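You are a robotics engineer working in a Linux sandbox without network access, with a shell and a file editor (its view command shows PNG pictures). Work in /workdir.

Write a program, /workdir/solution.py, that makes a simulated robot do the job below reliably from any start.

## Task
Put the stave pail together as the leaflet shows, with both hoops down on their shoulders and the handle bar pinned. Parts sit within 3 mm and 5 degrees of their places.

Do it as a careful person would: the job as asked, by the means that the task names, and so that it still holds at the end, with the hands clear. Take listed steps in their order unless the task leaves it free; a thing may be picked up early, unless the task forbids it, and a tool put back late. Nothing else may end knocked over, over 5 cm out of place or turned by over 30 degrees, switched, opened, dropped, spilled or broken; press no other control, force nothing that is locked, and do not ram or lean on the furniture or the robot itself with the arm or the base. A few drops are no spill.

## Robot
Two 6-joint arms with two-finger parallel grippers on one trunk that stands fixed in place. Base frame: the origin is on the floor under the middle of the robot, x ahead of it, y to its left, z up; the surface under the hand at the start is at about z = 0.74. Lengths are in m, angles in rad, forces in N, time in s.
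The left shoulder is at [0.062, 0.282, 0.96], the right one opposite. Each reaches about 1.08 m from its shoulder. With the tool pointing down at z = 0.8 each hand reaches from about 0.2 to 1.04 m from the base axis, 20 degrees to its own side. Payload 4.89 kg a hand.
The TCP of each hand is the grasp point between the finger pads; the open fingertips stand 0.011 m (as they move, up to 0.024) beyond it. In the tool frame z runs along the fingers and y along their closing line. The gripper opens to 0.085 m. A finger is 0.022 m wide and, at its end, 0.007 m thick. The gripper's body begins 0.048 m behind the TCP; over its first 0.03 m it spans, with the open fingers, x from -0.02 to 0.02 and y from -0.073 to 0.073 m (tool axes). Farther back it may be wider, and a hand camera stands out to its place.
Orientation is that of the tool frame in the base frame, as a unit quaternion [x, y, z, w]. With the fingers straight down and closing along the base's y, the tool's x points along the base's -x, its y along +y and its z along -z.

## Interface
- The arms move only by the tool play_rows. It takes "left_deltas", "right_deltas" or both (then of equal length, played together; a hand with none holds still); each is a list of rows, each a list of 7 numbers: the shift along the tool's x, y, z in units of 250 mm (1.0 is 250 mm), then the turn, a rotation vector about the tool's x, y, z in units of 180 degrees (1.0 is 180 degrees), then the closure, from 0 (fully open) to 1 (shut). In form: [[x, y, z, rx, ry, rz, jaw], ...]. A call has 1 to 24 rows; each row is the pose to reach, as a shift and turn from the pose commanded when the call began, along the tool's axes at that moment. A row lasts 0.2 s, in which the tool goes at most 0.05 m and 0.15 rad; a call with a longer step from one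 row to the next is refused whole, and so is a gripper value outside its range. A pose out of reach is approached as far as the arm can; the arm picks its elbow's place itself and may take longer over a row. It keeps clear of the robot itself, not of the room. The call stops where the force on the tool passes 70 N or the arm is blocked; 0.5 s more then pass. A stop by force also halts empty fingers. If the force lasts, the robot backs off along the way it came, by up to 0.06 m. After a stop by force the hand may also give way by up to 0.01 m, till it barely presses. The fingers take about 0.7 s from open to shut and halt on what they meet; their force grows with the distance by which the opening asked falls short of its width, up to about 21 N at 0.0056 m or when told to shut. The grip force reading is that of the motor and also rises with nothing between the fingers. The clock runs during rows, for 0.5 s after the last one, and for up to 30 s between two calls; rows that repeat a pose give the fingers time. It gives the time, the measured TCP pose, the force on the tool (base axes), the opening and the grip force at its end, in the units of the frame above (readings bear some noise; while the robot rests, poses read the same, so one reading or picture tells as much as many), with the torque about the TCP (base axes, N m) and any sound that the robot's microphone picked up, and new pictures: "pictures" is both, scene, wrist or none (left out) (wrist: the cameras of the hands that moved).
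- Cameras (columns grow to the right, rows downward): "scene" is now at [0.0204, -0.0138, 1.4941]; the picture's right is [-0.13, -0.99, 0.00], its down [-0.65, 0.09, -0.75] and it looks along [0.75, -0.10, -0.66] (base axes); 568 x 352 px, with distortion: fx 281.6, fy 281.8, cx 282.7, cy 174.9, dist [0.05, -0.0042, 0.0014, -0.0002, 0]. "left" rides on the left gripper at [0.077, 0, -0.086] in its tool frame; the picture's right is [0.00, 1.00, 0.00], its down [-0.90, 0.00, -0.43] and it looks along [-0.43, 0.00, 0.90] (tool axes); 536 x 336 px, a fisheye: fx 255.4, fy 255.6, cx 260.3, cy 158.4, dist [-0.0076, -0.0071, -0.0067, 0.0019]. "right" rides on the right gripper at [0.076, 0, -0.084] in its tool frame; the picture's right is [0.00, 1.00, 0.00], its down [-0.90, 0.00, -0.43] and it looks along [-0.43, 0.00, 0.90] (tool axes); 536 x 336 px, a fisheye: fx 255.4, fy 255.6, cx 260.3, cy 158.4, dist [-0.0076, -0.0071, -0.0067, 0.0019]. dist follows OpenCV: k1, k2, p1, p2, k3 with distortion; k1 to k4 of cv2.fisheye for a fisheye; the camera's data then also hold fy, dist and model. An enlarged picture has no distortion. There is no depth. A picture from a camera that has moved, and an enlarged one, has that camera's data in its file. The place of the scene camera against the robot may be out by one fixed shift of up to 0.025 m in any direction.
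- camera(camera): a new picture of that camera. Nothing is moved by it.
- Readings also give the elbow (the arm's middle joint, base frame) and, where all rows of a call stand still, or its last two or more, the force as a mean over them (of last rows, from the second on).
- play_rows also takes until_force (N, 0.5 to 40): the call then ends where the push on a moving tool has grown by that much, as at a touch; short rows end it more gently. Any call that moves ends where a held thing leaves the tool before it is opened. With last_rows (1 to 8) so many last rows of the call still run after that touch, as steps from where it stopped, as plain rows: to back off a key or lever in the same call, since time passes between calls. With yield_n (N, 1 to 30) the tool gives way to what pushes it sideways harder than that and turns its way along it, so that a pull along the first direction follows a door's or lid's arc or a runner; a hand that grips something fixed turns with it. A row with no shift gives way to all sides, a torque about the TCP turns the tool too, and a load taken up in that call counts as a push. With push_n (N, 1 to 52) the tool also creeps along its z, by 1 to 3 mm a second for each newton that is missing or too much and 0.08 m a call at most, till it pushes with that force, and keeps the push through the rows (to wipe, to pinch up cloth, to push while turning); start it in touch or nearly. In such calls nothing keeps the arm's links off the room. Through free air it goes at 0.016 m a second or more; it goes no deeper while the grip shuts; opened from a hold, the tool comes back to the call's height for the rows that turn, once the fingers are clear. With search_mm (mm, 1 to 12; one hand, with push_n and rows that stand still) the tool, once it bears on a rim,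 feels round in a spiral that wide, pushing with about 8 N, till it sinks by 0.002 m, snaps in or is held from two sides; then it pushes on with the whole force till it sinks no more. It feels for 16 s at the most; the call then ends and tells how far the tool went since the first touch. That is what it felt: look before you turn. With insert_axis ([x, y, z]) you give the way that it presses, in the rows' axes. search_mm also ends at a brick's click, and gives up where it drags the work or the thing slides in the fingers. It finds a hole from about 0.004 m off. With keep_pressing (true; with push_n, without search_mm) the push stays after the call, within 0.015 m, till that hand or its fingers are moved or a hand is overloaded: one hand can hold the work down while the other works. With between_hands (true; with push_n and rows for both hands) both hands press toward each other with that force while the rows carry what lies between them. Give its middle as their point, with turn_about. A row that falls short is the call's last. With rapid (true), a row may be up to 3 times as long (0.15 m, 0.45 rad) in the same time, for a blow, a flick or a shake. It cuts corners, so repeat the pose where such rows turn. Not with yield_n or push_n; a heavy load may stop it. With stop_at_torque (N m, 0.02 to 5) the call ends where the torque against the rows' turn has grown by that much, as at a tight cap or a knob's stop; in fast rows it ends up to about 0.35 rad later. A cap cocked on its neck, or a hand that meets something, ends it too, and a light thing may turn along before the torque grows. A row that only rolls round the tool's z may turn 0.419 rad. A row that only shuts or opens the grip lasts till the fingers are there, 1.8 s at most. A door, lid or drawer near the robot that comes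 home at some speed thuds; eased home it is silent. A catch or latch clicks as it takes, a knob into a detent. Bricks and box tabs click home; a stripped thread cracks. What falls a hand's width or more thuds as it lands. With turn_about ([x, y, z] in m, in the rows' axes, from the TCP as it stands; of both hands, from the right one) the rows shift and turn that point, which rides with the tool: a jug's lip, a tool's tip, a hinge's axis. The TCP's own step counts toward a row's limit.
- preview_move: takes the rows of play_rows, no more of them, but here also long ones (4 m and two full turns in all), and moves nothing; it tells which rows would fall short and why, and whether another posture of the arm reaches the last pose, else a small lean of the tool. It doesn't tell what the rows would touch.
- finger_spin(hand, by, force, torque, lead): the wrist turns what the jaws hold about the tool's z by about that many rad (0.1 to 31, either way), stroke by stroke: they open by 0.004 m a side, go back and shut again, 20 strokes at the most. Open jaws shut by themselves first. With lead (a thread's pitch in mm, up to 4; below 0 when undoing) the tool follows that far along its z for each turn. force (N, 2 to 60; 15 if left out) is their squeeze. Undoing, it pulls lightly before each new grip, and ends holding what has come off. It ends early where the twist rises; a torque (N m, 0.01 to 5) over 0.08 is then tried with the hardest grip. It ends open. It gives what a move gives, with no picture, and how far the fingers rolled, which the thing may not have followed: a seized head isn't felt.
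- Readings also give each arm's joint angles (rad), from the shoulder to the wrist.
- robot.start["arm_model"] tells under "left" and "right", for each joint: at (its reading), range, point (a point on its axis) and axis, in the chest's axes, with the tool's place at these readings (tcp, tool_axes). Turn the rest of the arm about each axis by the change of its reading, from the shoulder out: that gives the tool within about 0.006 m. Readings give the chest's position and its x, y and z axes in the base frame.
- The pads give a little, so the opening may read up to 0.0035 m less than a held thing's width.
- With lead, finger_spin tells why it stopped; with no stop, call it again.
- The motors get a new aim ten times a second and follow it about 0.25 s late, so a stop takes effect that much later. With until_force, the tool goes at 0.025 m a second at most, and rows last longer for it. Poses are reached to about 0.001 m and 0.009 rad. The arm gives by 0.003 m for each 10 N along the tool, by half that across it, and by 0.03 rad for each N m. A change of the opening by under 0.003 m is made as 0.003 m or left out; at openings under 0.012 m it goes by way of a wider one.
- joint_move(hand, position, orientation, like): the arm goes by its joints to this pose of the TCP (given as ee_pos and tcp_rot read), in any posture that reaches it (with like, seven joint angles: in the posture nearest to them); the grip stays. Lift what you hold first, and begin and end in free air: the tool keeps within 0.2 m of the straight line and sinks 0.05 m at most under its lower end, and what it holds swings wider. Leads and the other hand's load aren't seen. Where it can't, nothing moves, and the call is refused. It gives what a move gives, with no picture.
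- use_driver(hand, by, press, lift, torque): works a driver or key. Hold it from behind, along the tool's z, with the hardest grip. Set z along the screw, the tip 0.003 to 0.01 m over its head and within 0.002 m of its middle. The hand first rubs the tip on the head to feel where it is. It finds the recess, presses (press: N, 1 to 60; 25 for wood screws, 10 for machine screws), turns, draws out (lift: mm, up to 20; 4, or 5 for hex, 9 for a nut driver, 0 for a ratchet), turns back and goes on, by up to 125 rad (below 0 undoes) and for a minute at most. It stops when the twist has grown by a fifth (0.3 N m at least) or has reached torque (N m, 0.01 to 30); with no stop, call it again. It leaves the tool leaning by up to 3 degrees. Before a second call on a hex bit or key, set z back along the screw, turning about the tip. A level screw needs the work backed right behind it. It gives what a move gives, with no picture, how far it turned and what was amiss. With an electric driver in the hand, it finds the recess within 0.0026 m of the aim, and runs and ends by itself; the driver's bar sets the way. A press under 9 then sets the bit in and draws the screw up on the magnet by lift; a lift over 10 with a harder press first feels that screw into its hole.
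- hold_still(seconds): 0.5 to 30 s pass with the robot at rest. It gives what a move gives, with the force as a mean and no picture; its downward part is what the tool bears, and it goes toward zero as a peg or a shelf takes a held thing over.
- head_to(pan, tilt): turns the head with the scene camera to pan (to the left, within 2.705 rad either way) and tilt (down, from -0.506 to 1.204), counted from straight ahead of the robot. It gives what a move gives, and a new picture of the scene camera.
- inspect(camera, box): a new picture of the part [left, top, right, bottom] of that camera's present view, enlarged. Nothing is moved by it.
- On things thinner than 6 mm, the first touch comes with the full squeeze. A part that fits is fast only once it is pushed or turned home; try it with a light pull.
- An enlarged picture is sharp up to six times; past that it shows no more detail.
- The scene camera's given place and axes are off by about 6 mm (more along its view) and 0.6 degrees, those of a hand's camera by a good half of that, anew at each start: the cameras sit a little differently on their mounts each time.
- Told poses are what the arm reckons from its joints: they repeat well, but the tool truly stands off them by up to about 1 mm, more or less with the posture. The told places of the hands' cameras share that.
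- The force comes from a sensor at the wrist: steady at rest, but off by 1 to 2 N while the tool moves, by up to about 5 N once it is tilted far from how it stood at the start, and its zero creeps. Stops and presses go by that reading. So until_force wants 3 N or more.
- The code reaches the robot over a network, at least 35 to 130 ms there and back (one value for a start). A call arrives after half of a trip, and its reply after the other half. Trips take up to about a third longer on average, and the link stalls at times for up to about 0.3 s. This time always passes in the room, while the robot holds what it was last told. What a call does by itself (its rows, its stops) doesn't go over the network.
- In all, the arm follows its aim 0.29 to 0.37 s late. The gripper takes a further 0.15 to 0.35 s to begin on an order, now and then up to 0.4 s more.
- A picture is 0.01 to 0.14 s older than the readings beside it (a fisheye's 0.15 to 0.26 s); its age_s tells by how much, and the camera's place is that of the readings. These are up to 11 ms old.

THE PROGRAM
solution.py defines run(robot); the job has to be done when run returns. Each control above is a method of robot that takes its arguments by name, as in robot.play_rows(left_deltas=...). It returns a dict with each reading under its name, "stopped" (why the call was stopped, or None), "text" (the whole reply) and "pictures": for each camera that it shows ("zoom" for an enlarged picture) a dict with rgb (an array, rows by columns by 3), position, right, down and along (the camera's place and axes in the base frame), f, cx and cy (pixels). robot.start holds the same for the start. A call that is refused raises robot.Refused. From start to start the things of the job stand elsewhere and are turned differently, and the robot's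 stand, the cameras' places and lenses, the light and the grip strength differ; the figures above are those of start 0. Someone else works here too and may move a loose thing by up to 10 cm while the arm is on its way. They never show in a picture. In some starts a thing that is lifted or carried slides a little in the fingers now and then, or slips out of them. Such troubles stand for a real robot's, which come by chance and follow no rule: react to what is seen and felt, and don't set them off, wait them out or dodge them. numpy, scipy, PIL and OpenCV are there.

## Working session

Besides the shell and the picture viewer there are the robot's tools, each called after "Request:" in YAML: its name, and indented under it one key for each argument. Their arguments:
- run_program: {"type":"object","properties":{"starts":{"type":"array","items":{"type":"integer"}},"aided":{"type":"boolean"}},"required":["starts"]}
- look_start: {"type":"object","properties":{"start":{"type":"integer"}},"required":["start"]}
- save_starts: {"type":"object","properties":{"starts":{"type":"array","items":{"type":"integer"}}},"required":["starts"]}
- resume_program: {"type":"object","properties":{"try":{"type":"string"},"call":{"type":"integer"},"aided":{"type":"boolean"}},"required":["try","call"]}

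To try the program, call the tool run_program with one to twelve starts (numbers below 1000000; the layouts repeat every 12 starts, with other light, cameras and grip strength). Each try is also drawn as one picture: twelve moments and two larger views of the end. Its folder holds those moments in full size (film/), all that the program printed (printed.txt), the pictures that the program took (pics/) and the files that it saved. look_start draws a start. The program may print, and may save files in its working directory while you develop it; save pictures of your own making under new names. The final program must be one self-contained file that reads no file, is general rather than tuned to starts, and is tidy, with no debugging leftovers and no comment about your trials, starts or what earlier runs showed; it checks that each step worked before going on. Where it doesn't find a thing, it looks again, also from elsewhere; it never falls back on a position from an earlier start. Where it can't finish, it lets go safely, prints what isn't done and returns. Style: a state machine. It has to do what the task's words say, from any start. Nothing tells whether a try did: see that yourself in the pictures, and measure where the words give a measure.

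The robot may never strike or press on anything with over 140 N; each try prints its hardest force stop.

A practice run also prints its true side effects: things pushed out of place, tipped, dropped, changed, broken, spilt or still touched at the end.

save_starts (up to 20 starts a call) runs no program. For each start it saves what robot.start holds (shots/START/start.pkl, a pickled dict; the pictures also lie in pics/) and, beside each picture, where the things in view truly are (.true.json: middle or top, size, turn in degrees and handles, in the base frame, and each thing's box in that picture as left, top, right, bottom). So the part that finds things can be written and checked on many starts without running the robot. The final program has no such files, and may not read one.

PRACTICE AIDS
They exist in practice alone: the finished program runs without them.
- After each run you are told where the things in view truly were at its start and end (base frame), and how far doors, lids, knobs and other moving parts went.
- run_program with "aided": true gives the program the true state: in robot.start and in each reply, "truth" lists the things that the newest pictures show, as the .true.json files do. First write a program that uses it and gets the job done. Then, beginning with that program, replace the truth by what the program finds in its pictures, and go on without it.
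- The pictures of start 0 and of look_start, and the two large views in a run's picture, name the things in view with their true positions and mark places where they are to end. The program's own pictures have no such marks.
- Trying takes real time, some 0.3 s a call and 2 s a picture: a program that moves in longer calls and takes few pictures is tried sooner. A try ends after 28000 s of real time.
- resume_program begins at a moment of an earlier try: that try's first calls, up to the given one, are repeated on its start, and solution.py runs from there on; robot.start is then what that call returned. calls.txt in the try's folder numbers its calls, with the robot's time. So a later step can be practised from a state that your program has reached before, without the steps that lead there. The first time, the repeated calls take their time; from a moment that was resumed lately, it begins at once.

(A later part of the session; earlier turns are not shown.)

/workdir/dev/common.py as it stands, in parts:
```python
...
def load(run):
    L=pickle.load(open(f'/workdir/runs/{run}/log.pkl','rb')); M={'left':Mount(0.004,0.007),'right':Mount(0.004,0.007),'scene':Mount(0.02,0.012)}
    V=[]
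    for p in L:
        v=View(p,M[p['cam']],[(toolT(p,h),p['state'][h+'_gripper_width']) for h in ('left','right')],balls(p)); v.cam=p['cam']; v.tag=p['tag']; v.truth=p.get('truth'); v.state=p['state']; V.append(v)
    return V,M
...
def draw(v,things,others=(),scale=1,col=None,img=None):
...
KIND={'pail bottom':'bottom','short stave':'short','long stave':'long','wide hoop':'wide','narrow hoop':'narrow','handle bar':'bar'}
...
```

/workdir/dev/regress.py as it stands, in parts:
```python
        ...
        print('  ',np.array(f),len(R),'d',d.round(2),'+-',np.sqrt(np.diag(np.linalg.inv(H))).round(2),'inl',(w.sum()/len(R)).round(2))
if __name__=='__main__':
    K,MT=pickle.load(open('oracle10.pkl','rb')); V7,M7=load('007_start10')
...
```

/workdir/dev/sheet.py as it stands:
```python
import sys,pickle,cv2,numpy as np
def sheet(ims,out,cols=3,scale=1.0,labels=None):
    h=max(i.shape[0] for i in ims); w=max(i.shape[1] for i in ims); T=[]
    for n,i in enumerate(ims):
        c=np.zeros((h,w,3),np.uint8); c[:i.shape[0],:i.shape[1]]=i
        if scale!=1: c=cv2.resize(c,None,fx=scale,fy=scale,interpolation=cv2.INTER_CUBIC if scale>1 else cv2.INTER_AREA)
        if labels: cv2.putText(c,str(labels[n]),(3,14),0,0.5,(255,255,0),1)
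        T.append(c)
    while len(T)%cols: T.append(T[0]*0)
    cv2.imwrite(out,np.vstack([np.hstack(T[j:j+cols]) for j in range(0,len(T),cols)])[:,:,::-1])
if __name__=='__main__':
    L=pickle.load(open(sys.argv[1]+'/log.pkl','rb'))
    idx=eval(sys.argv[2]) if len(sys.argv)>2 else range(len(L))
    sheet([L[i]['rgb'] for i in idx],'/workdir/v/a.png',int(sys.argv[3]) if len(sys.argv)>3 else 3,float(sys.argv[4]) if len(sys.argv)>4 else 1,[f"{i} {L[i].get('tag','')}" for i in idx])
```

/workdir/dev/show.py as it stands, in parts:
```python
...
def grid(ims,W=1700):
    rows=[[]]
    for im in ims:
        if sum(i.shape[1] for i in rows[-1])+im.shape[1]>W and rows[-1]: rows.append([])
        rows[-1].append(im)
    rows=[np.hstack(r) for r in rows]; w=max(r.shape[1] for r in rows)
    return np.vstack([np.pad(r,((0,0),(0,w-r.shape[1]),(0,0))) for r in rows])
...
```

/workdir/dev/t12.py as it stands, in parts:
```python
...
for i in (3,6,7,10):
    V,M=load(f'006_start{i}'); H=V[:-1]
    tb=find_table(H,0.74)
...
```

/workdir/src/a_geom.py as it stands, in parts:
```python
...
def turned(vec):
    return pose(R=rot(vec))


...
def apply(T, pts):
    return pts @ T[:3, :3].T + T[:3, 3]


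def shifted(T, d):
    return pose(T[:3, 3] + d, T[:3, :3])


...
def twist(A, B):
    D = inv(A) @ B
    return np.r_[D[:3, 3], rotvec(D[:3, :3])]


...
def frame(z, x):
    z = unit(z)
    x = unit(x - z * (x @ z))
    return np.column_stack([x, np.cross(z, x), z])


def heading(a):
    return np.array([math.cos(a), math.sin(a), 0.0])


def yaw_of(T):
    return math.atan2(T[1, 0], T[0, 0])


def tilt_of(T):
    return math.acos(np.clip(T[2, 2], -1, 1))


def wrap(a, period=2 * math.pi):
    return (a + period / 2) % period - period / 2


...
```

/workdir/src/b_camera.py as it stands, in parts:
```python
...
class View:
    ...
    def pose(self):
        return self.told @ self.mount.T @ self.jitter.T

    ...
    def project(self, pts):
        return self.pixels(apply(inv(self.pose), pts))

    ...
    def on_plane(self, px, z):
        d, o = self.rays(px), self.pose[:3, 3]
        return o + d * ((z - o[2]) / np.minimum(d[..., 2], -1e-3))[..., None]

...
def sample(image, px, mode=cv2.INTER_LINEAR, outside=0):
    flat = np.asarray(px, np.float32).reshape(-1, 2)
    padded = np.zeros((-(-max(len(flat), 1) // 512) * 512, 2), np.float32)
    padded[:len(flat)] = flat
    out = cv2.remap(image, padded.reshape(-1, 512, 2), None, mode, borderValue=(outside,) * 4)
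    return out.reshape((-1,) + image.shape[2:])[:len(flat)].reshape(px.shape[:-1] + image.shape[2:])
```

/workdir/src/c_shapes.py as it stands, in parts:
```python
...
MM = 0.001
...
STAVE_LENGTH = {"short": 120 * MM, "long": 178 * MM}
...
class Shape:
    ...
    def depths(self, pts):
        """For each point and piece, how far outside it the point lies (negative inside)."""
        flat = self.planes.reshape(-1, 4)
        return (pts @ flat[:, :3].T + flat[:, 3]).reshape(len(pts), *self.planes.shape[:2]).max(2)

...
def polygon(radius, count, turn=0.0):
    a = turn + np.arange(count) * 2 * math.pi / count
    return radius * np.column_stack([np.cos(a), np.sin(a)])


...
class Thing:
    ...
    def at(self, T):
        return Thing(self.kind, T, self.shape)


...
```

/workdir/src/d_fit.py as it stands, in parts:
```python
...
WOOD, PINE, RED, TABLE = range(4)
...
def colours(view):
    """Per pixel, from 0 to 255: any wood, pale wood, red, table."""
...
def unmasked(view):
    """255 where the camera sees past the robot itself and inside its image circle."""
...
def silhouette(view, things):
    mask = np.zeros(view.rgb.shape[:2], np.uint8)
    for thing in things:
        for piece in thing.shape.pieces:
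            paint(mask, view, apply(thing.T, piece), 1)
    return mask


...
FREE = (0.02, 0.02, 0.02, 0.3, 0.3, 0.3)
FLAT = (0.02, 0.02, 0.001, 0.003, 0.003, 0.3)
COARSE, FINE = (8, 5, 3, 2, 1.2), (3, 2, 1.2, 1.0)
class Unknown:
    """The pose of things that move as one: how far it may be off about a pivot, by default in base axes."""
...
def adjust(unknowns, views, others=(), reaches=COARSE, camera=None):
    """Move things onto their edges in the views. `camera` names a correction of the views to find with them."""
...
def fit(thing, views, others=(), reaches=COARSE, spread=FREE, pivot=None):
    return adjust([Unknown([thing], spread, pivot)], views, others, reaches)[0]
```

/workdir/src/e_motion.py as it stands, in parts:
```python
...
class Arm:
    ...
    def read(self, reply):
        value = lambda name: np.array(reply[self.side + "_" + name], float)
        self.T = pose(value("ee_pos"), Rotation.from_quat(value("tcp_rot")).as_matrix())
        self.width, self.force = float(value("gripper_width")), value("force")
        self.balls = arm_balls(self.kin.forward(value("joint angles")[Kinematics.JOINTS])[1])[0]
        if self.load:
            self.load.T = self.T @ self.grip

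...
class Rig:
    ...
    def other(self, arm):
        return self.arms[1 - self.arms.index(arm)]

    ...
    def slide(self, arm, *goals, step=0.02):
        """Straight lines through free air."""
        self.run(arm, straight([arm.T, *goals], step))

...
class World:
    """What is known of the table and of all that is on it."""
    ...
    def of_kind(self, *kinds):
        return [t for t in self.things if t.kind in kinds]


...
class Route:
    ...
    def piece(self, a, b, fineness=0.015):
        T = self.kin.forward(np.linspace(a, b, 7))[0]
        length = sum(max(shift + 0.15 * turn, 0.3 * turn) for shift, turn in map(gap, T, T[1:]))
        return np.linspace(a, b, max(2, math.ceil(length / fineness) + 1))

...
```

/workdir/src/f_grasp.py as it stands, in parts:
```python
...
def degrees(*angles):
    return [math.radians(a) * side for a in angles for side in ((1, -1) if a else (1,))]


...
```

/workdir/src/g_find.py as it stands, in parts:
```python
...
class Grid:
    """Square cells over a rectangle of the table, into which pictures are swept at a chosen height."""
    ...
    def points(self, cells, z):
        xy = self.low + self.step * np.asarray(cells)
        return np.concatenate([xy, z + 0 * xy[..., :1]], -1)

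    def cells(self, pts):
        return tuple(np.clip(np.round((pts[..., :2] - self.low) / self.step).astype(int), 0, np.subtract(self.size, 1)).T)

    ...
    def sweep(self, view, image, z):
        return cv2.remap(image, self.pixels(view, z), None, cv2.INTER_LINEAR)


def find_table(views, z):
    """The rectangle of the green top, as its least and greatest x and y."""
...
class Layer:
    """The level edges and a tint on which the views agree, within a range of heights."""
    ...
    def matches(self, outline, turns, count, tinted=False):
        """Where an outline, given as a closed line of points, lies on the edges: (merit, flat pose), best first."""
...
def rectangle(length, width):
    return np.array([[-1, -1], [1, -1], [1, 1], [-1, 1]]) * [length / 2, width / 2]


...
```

```bash
cd /workdir; cat >> src/g_find.py <<'E'


def red(classes):
    return classes[..., RED]


def nearest_views(thing, views, count=10):
    showing = [v for v in views if sample(unmasked(v), v.project(thing.middle[None]))[0] > 250]
    return sorted(showing, key=lambda v: np.linalg.norm(v.pose[:3, 3] - thing.middle))[:count]


def core(thing):
    """Points well inside a thing that is all of one piece."""
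    shape = thing.shape
    return apply(thing.T, shape.middle + 0.6 * (shape.sparse[::3] - shape.middle))


def share(thing, views, colour):
    """How much of a thing's core shows this class of colour."""
    pixels = [(v, v.project(core(thing))) for v in views]
    shown = [sample(colours(v), px)[sample(unmasked(v), px) > 250, colour] for v, px in pixels]
    return np.concatenate(shown + [[0]]).mean() / 255


def clashes(thing, others):
    close = [o for o in others if np.linalg.norm(o.middle - thing.middle) < o.shape.radius + thing.shape.radius]
    return any((o.shape.depths(apply(inv(o.T), core(thing))).min(1) < 0).mean() > 0.15 for o in close)


def turned_over(thing):
    """The thing in the poses that look much like its own."""
    about_middle = lambda turn: thing.T @ pose(thing.shape.middle, rot(turn)) @ pose(-thing.shape.middle)
    if thing.kind in STAVE_LENGTH:
        return [thing.at(about_middle(math.pi * axis)) for axis in (EX, EY, EZ)]
    if thing.kind == "bottom":
        return [thing.at(about_middle(side * FACET / 3 * EZ)) for side in (1, -1)]
    return []


def centred(kind, middle, R):
    return Thing(kind, pose(middle - R @ SHAPES[kind].middle, R))


COUNTS = {"bottom": 1, "wide": 1, "narrow": 1, "short": 10, "long": 2, "bar": 1, "pin": 1,
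          "rack": 2, "block": 1, "leaflet": 1}
UPRIGHT = (0.01, 0.01, 0.006, 0.01, 0.01, 0.3)
SEEN = 0.4


class Survey:
    """Adds to the world the things that a set of views shows and that it doesn't hold yet."""

    def __init__(self, world, views):
        self.world, self.views = world, views
        self.grid = Grid(world.table + [[0.005, 0.05], [-0.04, -0.05]], 2.5 * MM)

    def missing(self, *kinds):
        return sum(COUNTS[kind] - len(self.world.of_kind(kind)) for kind in kinds)

    def layer(self, heights, known, tint):
        return Layer(self.grid, self.views, self.world.table_z + np.array(heights) * MM, known, tint)

    def standing(self, kind, flat, height=0.0):
        return Thing(kind, shifted(flat, (self.world.table_z + height) * EZ))

    def best(self, guesses, spread=FREE, reaches=COARSE):
        """Fit each guess to the pictures and give the one that they bear out best."""
        views = nearest_views(guesses[0], self.views)
        for guess in guesses:
            fit(guess, views, self.world.things, reaches, spread)
        return max(guesses, key=lambda guess: guess.score)

    def right_way_round(self, thing, spread=FREE):
        return self.best([thing] + turned_over(thing), spread, FINE)

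    def admit(self, finds, least=SEEN):
        for thing in sorted(finds, key=lambda t: -t.score):
            if thing.score > least and self.missing(thing.kind) > 0 and not clashes(thing, self.world.things):
                self.world.things.append(thing)

    def find_furniture(self):
        layer = self.layer(range(5, 30, 5), self.world.things, paper)
        found = layer.matches(rectangle(0.04, LEAFLET[0]) + [0.02, 0], np.radians(range(-40, 41, 2)), 3 * self.missing("leaflet"), True)
        self.admit([self.best([self.standing("leaflet", T)], FLAT, (20, 15, 10, 6, 4, 3)) for _, T in found], 0.25)
        found = layer.matches(rectangle(*2 * RACK[:2]), np.radians(range(0, 180, 5)), 3 * self.missing("rack"))
        self.admit([self.best([self.standing("rack", T)], FLAT) for _, T in found], 0.25)
        kinds = [kind for kind in ("bottom", *HOOPS) if self.missing(kind)]
        rings = [self.best([self.standing(kind, T @ turned(a * EZ)) for a in (0, 0.17, 0.35)[:1 if kind in HOOPS else 3]], FLAT)
                 for _, T in layer.matches(polygon(0.08, 48), [0], len(kinds) + 1) for kind in kinds]
        for ring in sorted(rings, key=lambda t: -t.score):
            hollow = share(ring, nearest_views(ring, self.views), TABLE) > 0.15
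            apart = all(gap(ring.T, other.T)[0] > 0.03 for other in self.world.of_kind("bottom", *HOOPS))
            if apart and hollow == (ring.kind in HOOPS) and ring.score > 0.25 and self.missing(ring.kind):
                self.world.things.append(ring)

    def find_standing_staves(self):
        finds = []
        for kind, length in STAVE_LENGTH.items():
            layer = self.layer(length / MM + np.array([-2, 2.5, 7]), self.world.of_kind(*STAVE_LENGTH), pine)
            for merit, T in layer.matches(rectangle(0.038, 0.009), np.radians(range(0, 180, 15)), 3 * self.missing(kind), True):
                foot = np.clip(layer.level(T, rectangle(0.038, 0.009)) + 2 * MM - length - self.world.table_z, 0, RACK[2])
                guesses = [self.standing(kind, T @ turned(a * EZ) @ pose(-5 * MM * EY), foot) for a in (0, math.pi)]
                if share(guesses[0], self.views, WOOD) > 0.75:
                    finds.append(self.best(guesses, UPRIGHT))
                    finds[-1].merit = merit
        self.admit(finds)
        return finds

    def find_lying_staves(self):
        layer = self.layer(range(5, 50, 5), self.world.of_kind("leaflet", *STAVE_LENGTH), pine)
        finds = []
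        for kind, (width, rolls) in itertools.product(STAVE_LENGTH, ((0.039, (0,)), (0.029, (-45, 45)), (0.018, (-105, -75)))):
            outline = rectangle(STAVE_LENGTH[kind], width)
            for merit, T in layer.matches(outline, np.radians(range(0, 180, 4)), 2 * self.missing(kind), True):
                middle = T[:3, 3] + layer.level(T, outline) * EZ
                guesses = [centred(kind, middle, T[:3, :3] @ frame(EX, EY) @ rot(roll * EZ)) for roll in np.radians(rolls)]
                if share(guesses[0], nearest_views(guesses[0], self.views), WOOD) > 0.75:
                    finds.append(self.best(guesses))
                    finds[-1].merit = merit
        finds = [self.right_way_round(t) for t in finds if t.score > 0.3]
        self.admit(finds)
        return finds

    def find_small_things(self):
        layer = self.layer(range(5, 30, 5), self.world.things, red)
        h, head = BAR_SIDE / 2, 15 * MM
        side = np.array([[-BAR_END, head], [BAR_NECK, head], [BAR_NECK, h], [BAR_END, h]])
        found = layer.matches(np.vstack([side, side[::-1] * [1, -1]]), np.radians(range(0, 360, 4)), 3 * self.missing("bar"))
        self.admit([self.best([self.standing("bar", T @ turned(a * EZ), h) for a in (0, math.pi)]) for _, T in found])
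        found = layer.matches(rectangle(2 * BLOCK[0], 2 * BLOCK[0]), np.radians(range(0, 90, 10)), 3 * self.missing("block"))
        self.admit([self.best([self.standing("block", T)], FLAT) for _, T in found])

    def find_pin(self):
        layer = self.layer(range(5, 55, 8), self.world.of_kind("leaflet"), red)
        redness = cv2.blur(layer.tint, (5, 5))
        spot = self.grid.points(np.unravel_index(redness.argmax(), redness.shape), self.world.table_z)
        head = (PIN_SHAFT + PIN_HEAD / 2) * EZ
        lying = [frame(heading(a), EZ) for a in np.arange(12) * math.pi / 6]
        guesses = [Thing("pin", pose(spot + PIN_HEAD_R * EZ - R @ head, R)) for R in lying] + [Thing("pin", pose(spot))]
        pin = self.best(guesses, (0.01, 0.01, 0.004, 0.1, 0.1, 0.4))
        pin.merit = redness.max()
        self.admit([pin])
        return [pin]

    def calibrate(self):
        """Fit all things and the cameras' mounts together."""
        level = lambda t: tilt_of(t.T) < 0.03 and t.kind not in ("bar", "pin")
        grounded = lambda t: abs(t.T[2, 3] - self.world.table_z) < 3 * MM
        unknowns = [Unknown([t], FREE if not level(t) else FLAT if grounded(t) else UPRIGHT) for t in self.world.things]
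        adjust(unknowns, self.views, reaches=(6, 4, 3, 2, 1.5, 1.5), camera="mount")
E
cat > dev/ev.py <<'E'
"""ev.py layouts: run the survey on the 006 data and compare with the truth"""
from common import *
from g_find import *
def true_axis(t):
    a=math.radians(t['yaw']+90); return a
def report(i,w,finds=None):
    T=pickle.load(open(f'/workdir/dev/truth{i}.pkl','rb')); used=set(); out=[]
    for t in T:
        k=KIND[t['name']]; c=np.array(t['centre']); c0=[x for x in w.things if x.kind==k]
        x=min(c0,key=lambda x:np.linalg.norm(x.middle-c)) if c0 else None
        if x is None or np.linalg.norm(x.middle-c)>0.012: out.append(f'MISS {k} {t["centre"]} tilt{t["tilt"]}'); continue
        used.add(x); e=np.linalg.norm(x.middle-c)*1000; flag=''
        if k in STAVE_LENGTH:
            dy=math.degrees(wrap(yaw_of(x.T)-math.radians(t['yaw']+180))); dt=math.degrees(tilt_of(x.T))-t['tilt']
            if t['tilt']<3 and (abs(dy)>8 or abs(dt)>3): flag=f' YAW{dy:.0f} TILT{dt:.0f}'
            if t['tilt']>=3: flag=f' lying(dy{dy:.0f},dt{dt:.0f},up{x.T[2,1]:.2f})'
        if k=='bottom': flag=f' dy{math.degrees(wrap(yaw_of(x.T)-math.radians(t["yaw"]),FACET)):.1f}'
        if flag or e>1.8 or x.score<0.55: out.append(f'{k} e{e:.1f} s{x.score:.2f}{flag}')
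    for x in w.things:
        if x not in used: out.append(f'{"FALSE " if x.kind in KIND.values() else ""}{x.kind} s{x.score:.2f}'+(f' {x.middle.round(3)}' if x.kind in KIND.values() else ''))
    print(i,'; '.join(out))
def errs(i,finds,H):
    T=pickle.load(open(f'/workdir/dev/truth{i}.pkl','rb'))
    for x in sorted(finds,key=lambda x:-x.score):
        e=min([np.linalg.norm(x.middle-t['centre']) for t in T if KIND[t['name']]==x.kind]+[1])
        v=nearest_views(x,H); print(f'     {x.kind} e{e*1000:.0f} s{x.score:.2f} m{getattr(x,"merit",0):.2f} wood{share(x,v,WOOD):.2f} pine{share(x,v,PINE):.2f} z{x.middle[2]:.3f}')
if __name__=='__main__':
  for i in map(int,sys.argv[1].split(',')):
    V,M=load(f'006_start{i}'); H=V[:-1]; t0=time.time(); ts=[]
    w=World(); w.table=find_table(H,0.74); s=Survey(w,H); F={}
    for f in (s.find_furniture,s.calibrate,s.find_standing_staves,s.calibrate,s.find_lying_staves,s.find_small_things,s.find_pin,s.calibrate):
        F[f.__name__]=f(); ts.append(round(time.time()-t0,1))
    report(i,w); 
    if len(sys.argv)>2:
        print(ts)
        for k in sys.argv[2].split(','): errs(i,[v for n,v in F.items() if k in n][0],H)
    pickle.dump((w.table,[(t.kind,t.T) for t in w.things],{c:M[c].T for c in M}),open(f'/workdir/dev/found{i}.pkl','wb'))
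E
cd dev; export OMP_NUM_THREADS=1 OPENBLAS_NUM_THREADS=1; python ev.py 6 standing,lying,pin
```

```text
6 bottom e1.6 s0.78 dy-0.1; long e0.4 s0.85 lying(dy0,dt-1,up-1.00); short e5.4 s0.79 lying(dy-178,dt1,up-0.52); short e2.5 s0.71 lying(dy179,dt4,up-0.72); short e2.0 s0.92; long e1.4 s0.79 lying(dy-0,dt-0,up0.73); short e3.1 s0.81 lying(dy1,dt0,up-0.98); narrow e2.0 s0.74; leaflet s0.74; rack s0.81; rack s0.78; block s0.84; pin s0.86
[5.5, 6.4, 8.7, 10.7, 25.1, 27.6, 28.8, 31.7]
     short e2 s0.92 m0.21 wood1.00 pine1.00 z0.799
     short e2 s0.91 m0.20 wood1.00 pine1.00 z0.799
     short e1 s0.84 m0.22 wood1.00 pine1.00 z0.799
     short e1 s0.79 m0.20 wood1.00 pine0.95 z0.799
     short e2 s0.78 m0.23 wood1.00 pine0.99 z0.799
     short e1 s0.77 m0.24 wood1.00 pine0.97 z0.799
     short e2 s0.76 m0.20 wood1.00 pine1.00 z0.799
     short e259 s0.18 m0.10 wood0.98 pine0.90 z0.801
     short e264 s0.15 m0.10 wood0.95 pine0.86 z0.801
     long e0 s0.85 m0.00 wood1.00 pine1.00 z0.753
     long e0 s0.85 m0.00 wood1.00 pine1.00 z0.753
     short e6 s0.83 m0.00 wood1.00 pine1.00 z0.755
     short e3 s0.81 m0.00 wood1.00 pine1.00 z0.749
     short e5 s0.79 m0.40 wood1.00 pine1.00 z0.755
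     long e1 s0.79 m0.00 wood1.00 pine1.00 z0.756
     short e106 s0.76 m0.00 wood1.00 pine1.00 z0.752
     short e103 s0.72 m0.00 wood1.00 pine1.00 z0.752
     short e116 s0.71 m0.00 wood1.00 pine0.99 z0.755
     short e2 s0.71 m0.00 wood0.99 pine0.99 z0.754
     short e2 s0.67 m0.00 wood1.00 pine1.00 z0.754
     long e169 s0.67 m0.31 wood0.99 pine0.87 z0.754
     short e82 s0.65 m0.00 wood0.99 pine0.99 z0.751
     short e107 s0.65 m0.00 wood1.00 pine1.00 z0.755
     long e114 s0.62 m0.31 wood1.00 pine0.38 z0.748
     short e89 s0.61 m0.00 wood1.00 pine1.00 z0.752
     long e1 s0.60 m0.00 wood0.96 pine0.96 z0.757
     short e8 s0.57 m0.00 wood1.00 pine1.00 z0.739
     long e238 s0.55 m0.31 wood1.00 pine0.36 z0.748
     long e232 s0.55 m0.00 wood1.00 pine0.26 z0.746
     short e5 s0.55 m0.00 wood1.00 pine1.00 z0.742
     short e100 s0.54 m0.00 wood0.93 pine0.93 z0.760
     long e242 s0.50 m0.00 wood1.00 pine0.32 z0.750
     long e298 s0.48 m0.33 wood0.75 pine0.26 z0.758
     long e115 s0.46 m0.00 wood0.89 pine0.89 z0.751
     short e88 s0.45 m0.36 wood0.97 pine0.97 z0.748
     short e15 s0.43 m0.38 wood1.00 pine1.00 z0.748
     long e14 s0.42 m0.38 wood0.98 pine0.98 z0.748
     short e86 s0.41 m0.00 wood0.99 pine0.99 z0.760
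     short e109 s0.38 m0.34 wood0.99 pine0.99 z0.748
     pin e1000 s0.86 m0.63 wood0.99 pine0.00 z0.747
```

```bash
cd /workdir/dev; export OMP_NUM_THREADS=1 OPENBLAS_NUM_THREADS=1; (python ev.py 0,1,2,3,4,5 > /tmp/e1.txt 2>&1 &  python ev.py 7,8,9,10,11 > /tmp/e2.txt 2>&1; wait); cat /tmp/e1.txt /tmp/e2.txt
```

```text
0 bottom e3.4 s0.74 dy-0.3; short e6.6 s0.75 lying(dy-179,dt2,up-0.90); short e2.4 s0.67; long e2.1 s0.74 lying(dy-0,dt0,up-1.00); MISS short [0.884, -0.072, 0.79] tilt43; short e2.8 s0.68; short e2.4 s0.69; short e5.5 s0.74 YAW-179 TILT3; long e2.3 s0.66; short e2.0 s0.82; short e2.1 s0.67; wide e3.4 s0.67; narrow e2.8 s0.72; MISS bar [0.534, 0.163, 0.747] tilt0; leaflet s0.59; rack s0.68; rack s0.67; FALSE short s0.43 [0.569 0.163 0.755]; block s0.80; pin s0.80
1 bottom e1.7 s0.78 dy0.0; long e1.1 s0.73 lying(dy179,dt5,up-0.96); leaflet s0.70; rack s0.75; rack s0.79; block s0.87; pin s0.85
2 bottom e1.6 s0.74 dy-0.0; long e1.0 s0.81 lying(dy-0,dt0,up-1.00); leaflet s0.71; rack s0.72; rack s0.76; block s0.83; pin s0.80
3 bottom e3.1 s0.77 dy-0.5; short e2.7 s0.76; short e3.3 s0.88; short e2.6 s0.81; long e2.8 s0.86 lying(dy-0,dt-0,up-1.00); short e2.6 s0.76; short e2.9 s0.81; short e2.8 s0.78; short e2.9 s0.81; short e2.6 s0.88 lying(dy0,dt-1,up-1.00); long e4.5 s0.74 lying(dy180,dt2,up-0.99); short e2.6 s0.78; short e3.1 s0.76; wide e3.4 s0.79; narrow e3.8 s0.73; bar e2.0 s0.78; leaflet s0.68; rack s0.76; rack s0.79; block s0.89; pin s0.83
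4 bottom e1.5 s0.75 dy0.9; long e5.1 s0.73 lying(dy-180,dt2,up-0.85); short e1.9 s0.74; long e1.3 s0.74 lying(dy-0,dt-1,up-1.00); short e3.0 s0.63; narrow e2.5 s0.68; bar e2.0 s0.74; leaflet s0.72; rack s0.76; rack s0.71; block s0.83; pin s0.83
5 bottom e1.0 s0.77 dy0.2; short e1.9 s0.76; long e1.4 s0.85 lying(dy-0,dt-0,up-1.00); long e1.4 s0.81 lying(dy-0,dt0,up1.00); narrow e2.0 s0.71; bar e2.3 s0.82; leaflet s0.68; rack s0.74; rack s0.74; block s0.81; pin s0.82
7 bottom e3.0 s0.79 dy0.2; short e2.3 s0.72; short e3.0 s0.79 YAW179 TILT2; long e2.0 s0.88 lying(dy1,dt0,up-1.00); short e2.5 s0.84; short e1.9 s0.77; short e2.5 s0.60; long e1.5 s0.71 lying(dy-1,dt-0,up0.80); short e2.2 s0.65; short e2.0 s0.77; wide e3.0 s0.78; narrow e3.1 s0.75; leaflet s0.64; rack s0.80; rack s0.79; block s0.87; pin s0.86
8 bottom e2.8 s0.76 dy0.8; short e1.8 s0.77 lying(dy179,dt8,up-0.99); short e1.9 s0.78; short e2.4 s0.69; long e2.5 s0.82; short e2.2 s0.75; short e1.9 s0.79; short e2.3 s0.76; short e2.6 s0.76; short e2.2 s0.74; long e1.9 s0.75 lying(dy-0,dt0,up-1.00); short e2.7 s0.80; wide e2.5 s0.78; narrow e2.6 s0.72; leaflet s0.68; rack s0.78; rack s0.78; block s0.82; pin s0.82
9 bottom e2.3 s0.79 dy0.0; short e2.7 s0.79 YAW180 TILT4; long e1.4 s0.84 lying(dy-0,dt-1,up-0.99); short e2.4 s0.69; short e2.4 s0.79; long e1.7 s0.81 lying(dy0,dt-1,up-1.00); short e3.7 s0.77 YAW177 TILT3; wide e2.9 s0.83; narrow e2.7 s0.74; leaflet s0.72; rack s0.77; rack s0.78; block s0.91; pin s0.83
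10 bottom e4.1 s0.79 dy0.2; short e3.2 s0.77; short e3.2 s0.82; short e3.2 s0.78; long e3.5 s0.87 lying(dy-0,dt-1,up-1.00); short e3.9 s0.80; short e2.9 s0.83; short e2.8 s0.86; short e3.4 s0.92; short e2.6 s0.76; long e3.5 s0.84; short e2.8 s0.79; short e3.3 s0.80; wide e4.0 s0.76; narrow e4.2 s0.73; bar e2.7 s0.77; leaflet s0.72; rack s0.79; rack s0.80; block s0.84; pin s0.85
11 bottom e1.6 s0.79 dy-0.0; long e0.9 s0.86 lying(dy1,dt-0,up-0.99); long e1.5 s0.85 lying(dy-1,dt0,up-1.00); narrow e2.2 s0.74; leaflet s0.71; rack s0.81; rack s0.80; block s0.85; pin s0.83
```

```bash
cd /workdir/dev; export OMP_NUM_THREADS=1 OPENBLAS_NUM_THREADS=1; cat > t13.py <<'E'
from ev import *
def reload(i):
    V,M=load(f'006_start{i}'); tb,K,MT=pickle.load(open(f'found{i}.pkl','rb')); w=World(); w.table=tb; w.things=[Thing(k,T) for k,T in K]
    for c in M: M[c].T=MT[c]
    return V,M,w
def bias(i,w):
    T=pickle.load(open(f'/workdir/dev/truth{i}.pkl','rb')); E=[]
    for t in T:
        if t['tilt']<3:
            e=min([x.middle-t['centre'] for x in w.things if x.kind==KIND[t['name']]]+[np.ones(3)],key=np.linalg.norm)
            if np.linalg.norm(e)<0.01: E.append(e)
    return (np.mean(E,0)*1000).round(1),(np.std(E,0)*1000).round(1)
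if __name__=='__main__':
  for i in (10,3,0):
    V,M,w=reload(i); H=V[:-1]; s=Survey(w,H)
    for k in range(4):
        print(i,*bias(i,w),{c:(twist(np.eye(4),M[c].T)*1000).round(1) for c in ('left','right')},np.mean([t.score for t in w.things]).round(3)); s.calibrate()
    adjust([Unknown([t],(1e-5,)*6) for t in w.things],H,reaches=(4,3,2),camera='jitter'); print(np.mean([t.score for t in w.things]).round(3))
    J=np.array([twist(np.eye(4),v.jitter.T)*1000 for v in H]); print(J.std(0).round(1))
E
python t13.py
```

```text
10 [ 0.7  0.8 -3. ] [0.5 0.8 0.5] {'left': array([ 2.2,  1.2,  0.1, -1.8, -8.3,  1.7]), 'right': array([ 1.4, -0.6,  5.2,  0.9,  1.9, -6.4])} 0.0
10 [ 0.7  0.8 -3.2] [0.5 0.8 0.5] {'left': array([ 2.2,  1.1,  0.3, -1.8, -8.3,  1.7]), 'right': array([ 1.3, -0.7,  5.5,  1. ,  2.1, -6.4])} 0.801
10 [ 0.7  0.8 -3.4] [0.5 0.8 0.5] {'left': array([ 2.2,  1. ,  0.5, -1.8, -8.3,  1.7]), 'right': array([ 1.3, -0.8,  5.6,  1. ,  2.1, -6.4])} 0.801
10 [ 0.7  0.8 -3.7] [0.5 0.8 0.5] {'left': array([ 2.2,  0.8,  0.7, -1.8, -8.3,  1.8]), 'right': array([ 1.3, -0.9,  5.9,  1. ,  2.2, -6.4])} 0.801
0.817
[0.3 0.3 0.4 0.3 0.4 0.5]
3 [-0.2  0.6 -2.6] [0.4 0.9 0.5] {'left': array([ 0.6, -2.3, -0.6, -0.9,  2.6,  1.5]), 'right': array([-2.6,  1.4,  1.1, -2.3,  3.9, -1.7])} 0.0
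3 [-0.2  0.6 -3. ] [0.4 0.9 0.5] {'left': array([ 0.6, -2.5, -0.2, -0.8,  2.6,  1.5]), 'right': array([-2.6,  1.2,  1.4, -2.3,  3.9, -1.7])} 0.793
3 [-0.2  0.6 -3.4] [0.4 0.9 0.5] {'left': array([ 0.6, -2.7,  0.1, -0.8,  2.6,  1.5]), 'right': array([-2.6,  1.1,  1.8, -2.2,  3.9, -1.7])} 0.794
3 [-0.2  0.6 -4.1] [0.4 0.9 0.4] {'left': array([ 0.6, -3. ,  0.7, -0.8,  2.6,  1.5]), 'right': array([-2.7,  0.7,  2.3, -2.2,  4. , -1.7])} 0.794
0.808
[0.3 0.2 0.4 0.4 0.3 0.5]
0 [-0.1  1.4 -1.7] [0.8 1.3 0.9] {'left': array([ 5.1,  0.4, -0.5,  2.1, -4.6, -1.9]), 'right': array([ 1.8,  2.4, -8.9,  0.6, -3.1, -0.6])} 0.0
0 [-0.   1.4 -1.8] [0.8 1.3 0.9] {'left': array([ 5.3,  0.5, -0.3,  2.5, -4.8, -2. ]), 'right': array([ 1.8,  2.5, -8.8,  0.8, -3.1, -0.5])} 0.719
0 [-0.   1.4 -1.9] [0.8 1.3 1. ] {'left': array([ 5.3,  0.4, -0.2,  2.5, -4.8, -2. ]), 'right': array([ 1.8,  2.5, -8.7,  0.8, -3.1, -0.5])} 0.72
0 [-0.   1.4 -2. ] [0.9 1.3 1. ] {'left': array([ 5.3,  0.4, -0.1,  2.5, -4.8, -2. ]), 'right': array([ 1.8,  2.4, -8.6,  0.8, -3.1, -0.5])} 0.72
0.775
[0.5 0.5 0.5 0.6 0.7 0.4]
```

```bash
cd /workdir; python - <<'E'
p='src/d_fit.py'; s=open(p).read()
s=s.replace("FLAT = (0.02, 0.02, 0.001, 0.003, 0.003, 0.3)","UPRIGHT = (0.02, 0.02, 0.006, 1e-6, 1e-6, 0.3)\nFLAT = (0.02, 0.02, 1e-6, 1e-6, 1e-6, 0.3)")
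open(p,'w').write(s)
p='src/g_find.py'; s=open(p).read()
s=s.replace("UPRIGHT = (0.01, 0.01, 0.006, 0.01, 0.01, 0.3)\n","")
a=s.index("    def calibrate(self):")
s=s[:a]+'''    def leftovers(self):
        """Clouds of points that no view sees through and that the known things don't account for."""
        world = self.world
        grid, heights = Grid(world.table + [[0.01], [-0.02]], 5 * MM), world.table_z + np.arange(7, 200, 5) * MM
        votes = np.zeros((len(heights),) + grid.size + (3,), np.float32)
        for view in self.views:
            seen = unmasked(view)
            ground = view.on_plane(np.dstack(np.indices(seen.shape)[::-1]), world.table_z)[..., :2]
            over_table = np.all((ground > world.table[0] + 0.01) & (ground < world.table[1] - 0.01), -1)
            solid = colours(view)[..., [WOOD, RED]].max(2)
            odd = solid * (over_table & (cv2.dilate(silhouette(view, world.things), np.ones((5, 5))) == 0))
            image = np.minimum(np.dstack([255 - cv2.dilate(solid, np.ones((3, 3))), odd, seen]), seen[..., None])
            for total, z in zip(votes, heights):
                total += grid.sweep(view, image, z)
        clear, odd, seen = np.moveaxis(votes, -1, 0)
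        labels, count = ndimage.label((clear < 0.08 * seen) & (odd > 0.2 * seen + 255))
        clouds = [np.argwhere(labels == k) for k in np.nonzero(np.bincount(labels.ravel()) > 25)[0][1:]]
        return [grid.points(cells[:, 1:], heights[cells[:, :1]]) for cells in clouds]

    def find_leaning_staves(self):
        finds = []
        for cloud in self.leftovers() if self.missing(*STAVE_LENGTH) else []:
            centre = cloud.mean(0)
            along, across, _ = np.linalg.svd(cloud - centre, full_matrices=False)[2]
            along *= math.copysign(1, along[2])
            low, high = np.percentile((cloud - centre) @ along, [1, 99])
            for kind, length in STAVE_LENGTH.items():
                if self.missing(kind) and high - low > 0.05:
                    guesses = [centred(kind, centre + t * along, frame(along, across) @ rot(roll * EZ))
                               for t in (low + length / 2, (low + high) / 2, high - length / 2) for roll in (0, 0.8, 1.6, 2.4)]
                    finds.append(self.right_way_round(self.best(guesses, reaches=(14, 10) + COARSE)))
        self.admit(finds, SURE)
        return finds

    def calibrate(self):
        """Fit all things and the cameras' mounts together."""
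        unknowns = [Unknown([thing], freedom(self.world, thing)) for thing in self.world.things]
        adjust(unknowns, self.views, reaches=(6, 4, 3, 2, 1.5, 1.5), camera="mount")

    def review(self):
        """Settle which way round each thing is, now that all that hides it is known."""
        things = self.world.things
        for k, thing in enumerate(things):
            others = things[:k] + things[k + 1:]
            thing.T = right_way_round(self.world, thing, nearest_views(thing, self.views), others).T
'''
s=s.replace('''SEEN = 0.4
''','''SEEN, SURE = 0.4, 0.52


def freedom(world, thing):
    """How a thing may differ from its pose. One that stands on the table is put exactly there and can only slide."""
    if tilt_of(thing.T) > 0.015:
        return FREE
    thing.T = pose(thing.T[:3, 3], rot(yaw_of(thing.T) * EZ))
    height = thing.T[2, 3] + thing.shape.low[2] - world.table_z
    if abs(height) > 4 * MM:
        return UPRIGHT
    thing.T = shifted(thing.T, -height * EZ)
    return FLAT


def right_way_round(world, thing, views, others):
    guesses = [thing.at(thing.T)] + turned_over(thing)
    for guess in guesses:
        fit(guess, views, others, FINE, freedom(world, guess))
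    return max(guesses, key=lambda guess: guess.score)
''')
s=s.replace('''    def right_way_round(self, thing, spread=FREE):
        return self.best([thing] + turned_over(thing), spread, FINE)
''','''    def right_way_round(self, thing):
        return right_way_round(self.world, thing, nearest_views(thing, self.views), self.world.things)
''')
s=s.replace("for thing in sorted(finds, key=lambda t: -t.score):\n            if thing.score > least","for thing in sorted(finds, key=lambda t: -t.score - t.shape.radius * 3):\n            if thing.score > least")
s=s.replace('''        finds = [self.right_way_round(t) for t in finds if t.score > 0.3]
        self.admit(finds)''','''        finds = [self.right_way_round(t) for t in finds if t.score > 0.3 and share(t, nearest_views(t, self.views), PINE) > 0.55]
        self.admit(finds, SURE)''')
open(p,'w').write(s)
p='dev/ev.py'; s=open(p).read()
s=s.replace("s.find_pin,s.calibrate)","s.find_pin,s.find_leaning_staves,s.calibrate,s.review,s.calibrate)")
s=s.replace("    report(i,w); ","    report(i,w); print('     clutter',[(len(c),c.mean(0).round(2).tolist()) for c in s.leftovers()],round(time.time()-t0))")
s=s.replace("if x not in used: out","if x not in used and (x.score<0.6 or x.kind in KIND.values()): out").replace("    print(i,'; '.join(out))","    print(i,len(w.things),'; '.join(out))")
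open(p,'w').write(s)
E
cat > dev/evall <<'E'
#!/bin/bash
cd /workdir/dev; export OMP_NUM_THREADS=1 OPENBLAS_NUM_THREADS=1
python ev.py 0,1,2,3,4,5 > /tmp/e1.txt 2>&1 &  python ev.py 6,7,8,9,10,11 > /tmp/e2.txt 2>&1; wait; cat /tmp/e1.txt /tmp/e2.txt
E
chmod +x dev/evall; dev/evall
```

```text
0 20 bottom e1.4 s0.72 dy-0.3; short e4.4 s0.75 lying(dy-179,dt2,up-0.88); long e0.5 s0.74 lying(dy-0,dt0,up-1.00); MISS short [0.884, -0.072, 0.79] tilt43; short e2.5 s0.70; short e1.9 s0.65; wide e2.9 s0.68; bar e2.3 s0.82; leaflet s0.58
     clutter [(428, [0.86, -0.08, 0.77]), (6042, [1.0, -0.49, 0.79])] 34
1 21 bottom e1.2 s0.77 dy0.0; long e1.6 s0.73 lying(dy179,dt5,up-0.96)
     clutter [(3767, [1.15, -0.49, 0.79])] 28
2 21 bottom e0.9 s0.74 dy-0.2; long e1.0 s0.81 lying(dy-0,dt0,up-1.00)
     clutter [(6334, [1.05, -0.44, 0.79]), (28, [0.93, -0.46, 0.91])] 30
3 21 bottom e0.8 s0.76 dy-0.4; long e0.7 s0.86 lying(dy-0,dt-0,up-1.00); short e1.7 s0.88 lying(dy0,dt-1,up-1.00); long e2.3 s0.74 lying(dy180,dt2,up-0.99)
     clutter [(5972, [1.09, -0.44, 0.79]), (26, [0.97, -0.46, 0.9])] 33
4 21 bottom e1.0 s0.74 dy1.0; long e5.0 s0.74 lying(dy-180,dt2,up-0.85); long e1.3 s0.74 lying(dy-0,dt-1,up-1.00); short e2.9 s0.61; MISS wide [0.613, 0.263, 0.752] tilt0; MISS narrow [0.641, -0.29, 0.747] tilt0; bar e2.0 s0.75; FALSE narrow s0.45 [0.613 0.263 0.748]; FALSE wide s0.33 [ 0.641 -0.294  0.752]
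     clutter [(4139, [1.09, -0.54, 0.79]), (115, [1.08, -0.52, 0.75])] 30
5 21 bottom e1.0 s0.77 dy0.2; long e0.8 s0.85 lying(dy-0,dt-0,up-1.00); long e1.2 s0.81 lying(dy-0,dt0,up1.00)
     clutter [(5796, [1.0, -0.49, 0.78])] 31
6 21 bottom e1.0 s0.78 dy-0.2; long e0.7 s0.84 lying(dy0,dt-1,up-1.00); short e4.8 s0.79 lying(dy-178,dt1,up-0.52); short e1.9 s0.71 lying(dy179,dt4,up-0.72); long e1.1 s0.79 lying(dy-0,dt-0,up0.73); short e3.8 s0.81 lying(dy1,dt0,up-0.98)
     clutter [(5912, [1.05, -0.49, 0.79])] 34
7 21 bottom e1.0 s0.77 dy0.2; short e2.8 s0.73 YAW-1 TILT179; long e2.0 s0.88 lying(dy1,dt0,up-1.00); short e1.9 s0.59; long e3.9 s0.71 lying(dy178,dt1,up-0.78); narrow e1.8 s0.73
     clutter [(6337, [1.1, -0.49, 0.79]), (41, [0.98, -0.26, 0.89])] 31
8 21 bottom e1.8 s0.75 dy0.7; short e2.7 s0.77 lying(dy179,dt8,up-0.99); short e1.8 s0.69; long e1.8 s0.82; short e2.2 s0.76; short e2.2 s0.76; short e2.1 s0.74; long e1.9 s0.75 lying(dy-0,dt0,up-1.00); short e2.7 s0.80; bar e2.0 s0.75
     clutter [(6217, [1.05, -0.44, 0.79]), (27, [0.93, -0.46, 0.9])] 32
9 21 bottom e1.0 s0.78 dy-0.1; long e1.4 s0.84 lying(dy-0,dt-1,up-0.99); short e1.9 s0.79; long e1.3 s0.81 lying(dy0,dt-1,up-1.00); narrow e2.1 s0.72
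     clutter [(5936, [1.09, -0.44, 0.79])] 31
10 21 bottom e1.3 s0.78 dy0.2; long e1.1 s0.86 lying(dy-0,dt-1,up-1.00); short e2.2 s0.91
     clutter [(5860, [1.05, -0.49, 0.79])] 30
11 21 bottom e0.5 s0.78 dy0.1; long e1.3 s0.86 lying(dy1,dt-0,up-0.99); long e1.1 s0.85 lying(dy-1,dt0,up-1.00)
     clutter [(6429, [1.05, -0.44, 0.79]), (76, [0.96, -0.46, 0.86])] 31
```

```bash
cd /workdir/dev; export OMP_NUM_THREADS=1 OPENBLAS_NUM_THREADS=1; cat > t14.py <<'E'
from t13 import *
V,M,w=reload(0); H=V[:-1]; s=Survey(w,H)
c=s.leftovers()[0]; print(c.min(0),c.max(0),np.linalg.svd(c-c.mean(0),full_matrices=False)[2])
F=s.find_leaning_staves(); errs(0,F,H); t=F[0]; print(t.T,t.middle)
ims=[]
for v in nearest_views(t,H,12):
    im=draw(v,[t],w.things,scale=4); p=(v.project(t.middle)*4).astype(int); im=np.pad(im,((200,200),(200,200),(0,0)))[p[1]:p[1]+400,p[0]:p[0]+400]; ims.append(im)
sheet(ims,'/workdir/v/a.png',4)
E
python t14.py
```

```text
[ 0.84  -0.11   0.747] [ 0.875 -0.06   0.797] [[-0.0351  0.5999  0.7993]
 [-0.1137 -0.797   0.5932]
 [ 0.9929 -0.0701  0.0962]]
     short e41 s0.36 m0.00 wood0.93 pine0.93 z0.769
     short e225 s0.25 m0.00 wood1.00 pine0.99 z0.777
[[-0.0081  0.9862  0.1652  0.8328]
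 [-0.9527 -0.0578  0.2985 -0.1011]
 [ 0.3039 -0.155   0.94    0.7135]
 [ 0.      0.      0.      1.    ]] [ 0.8506 -0.0837  0.7687]
```

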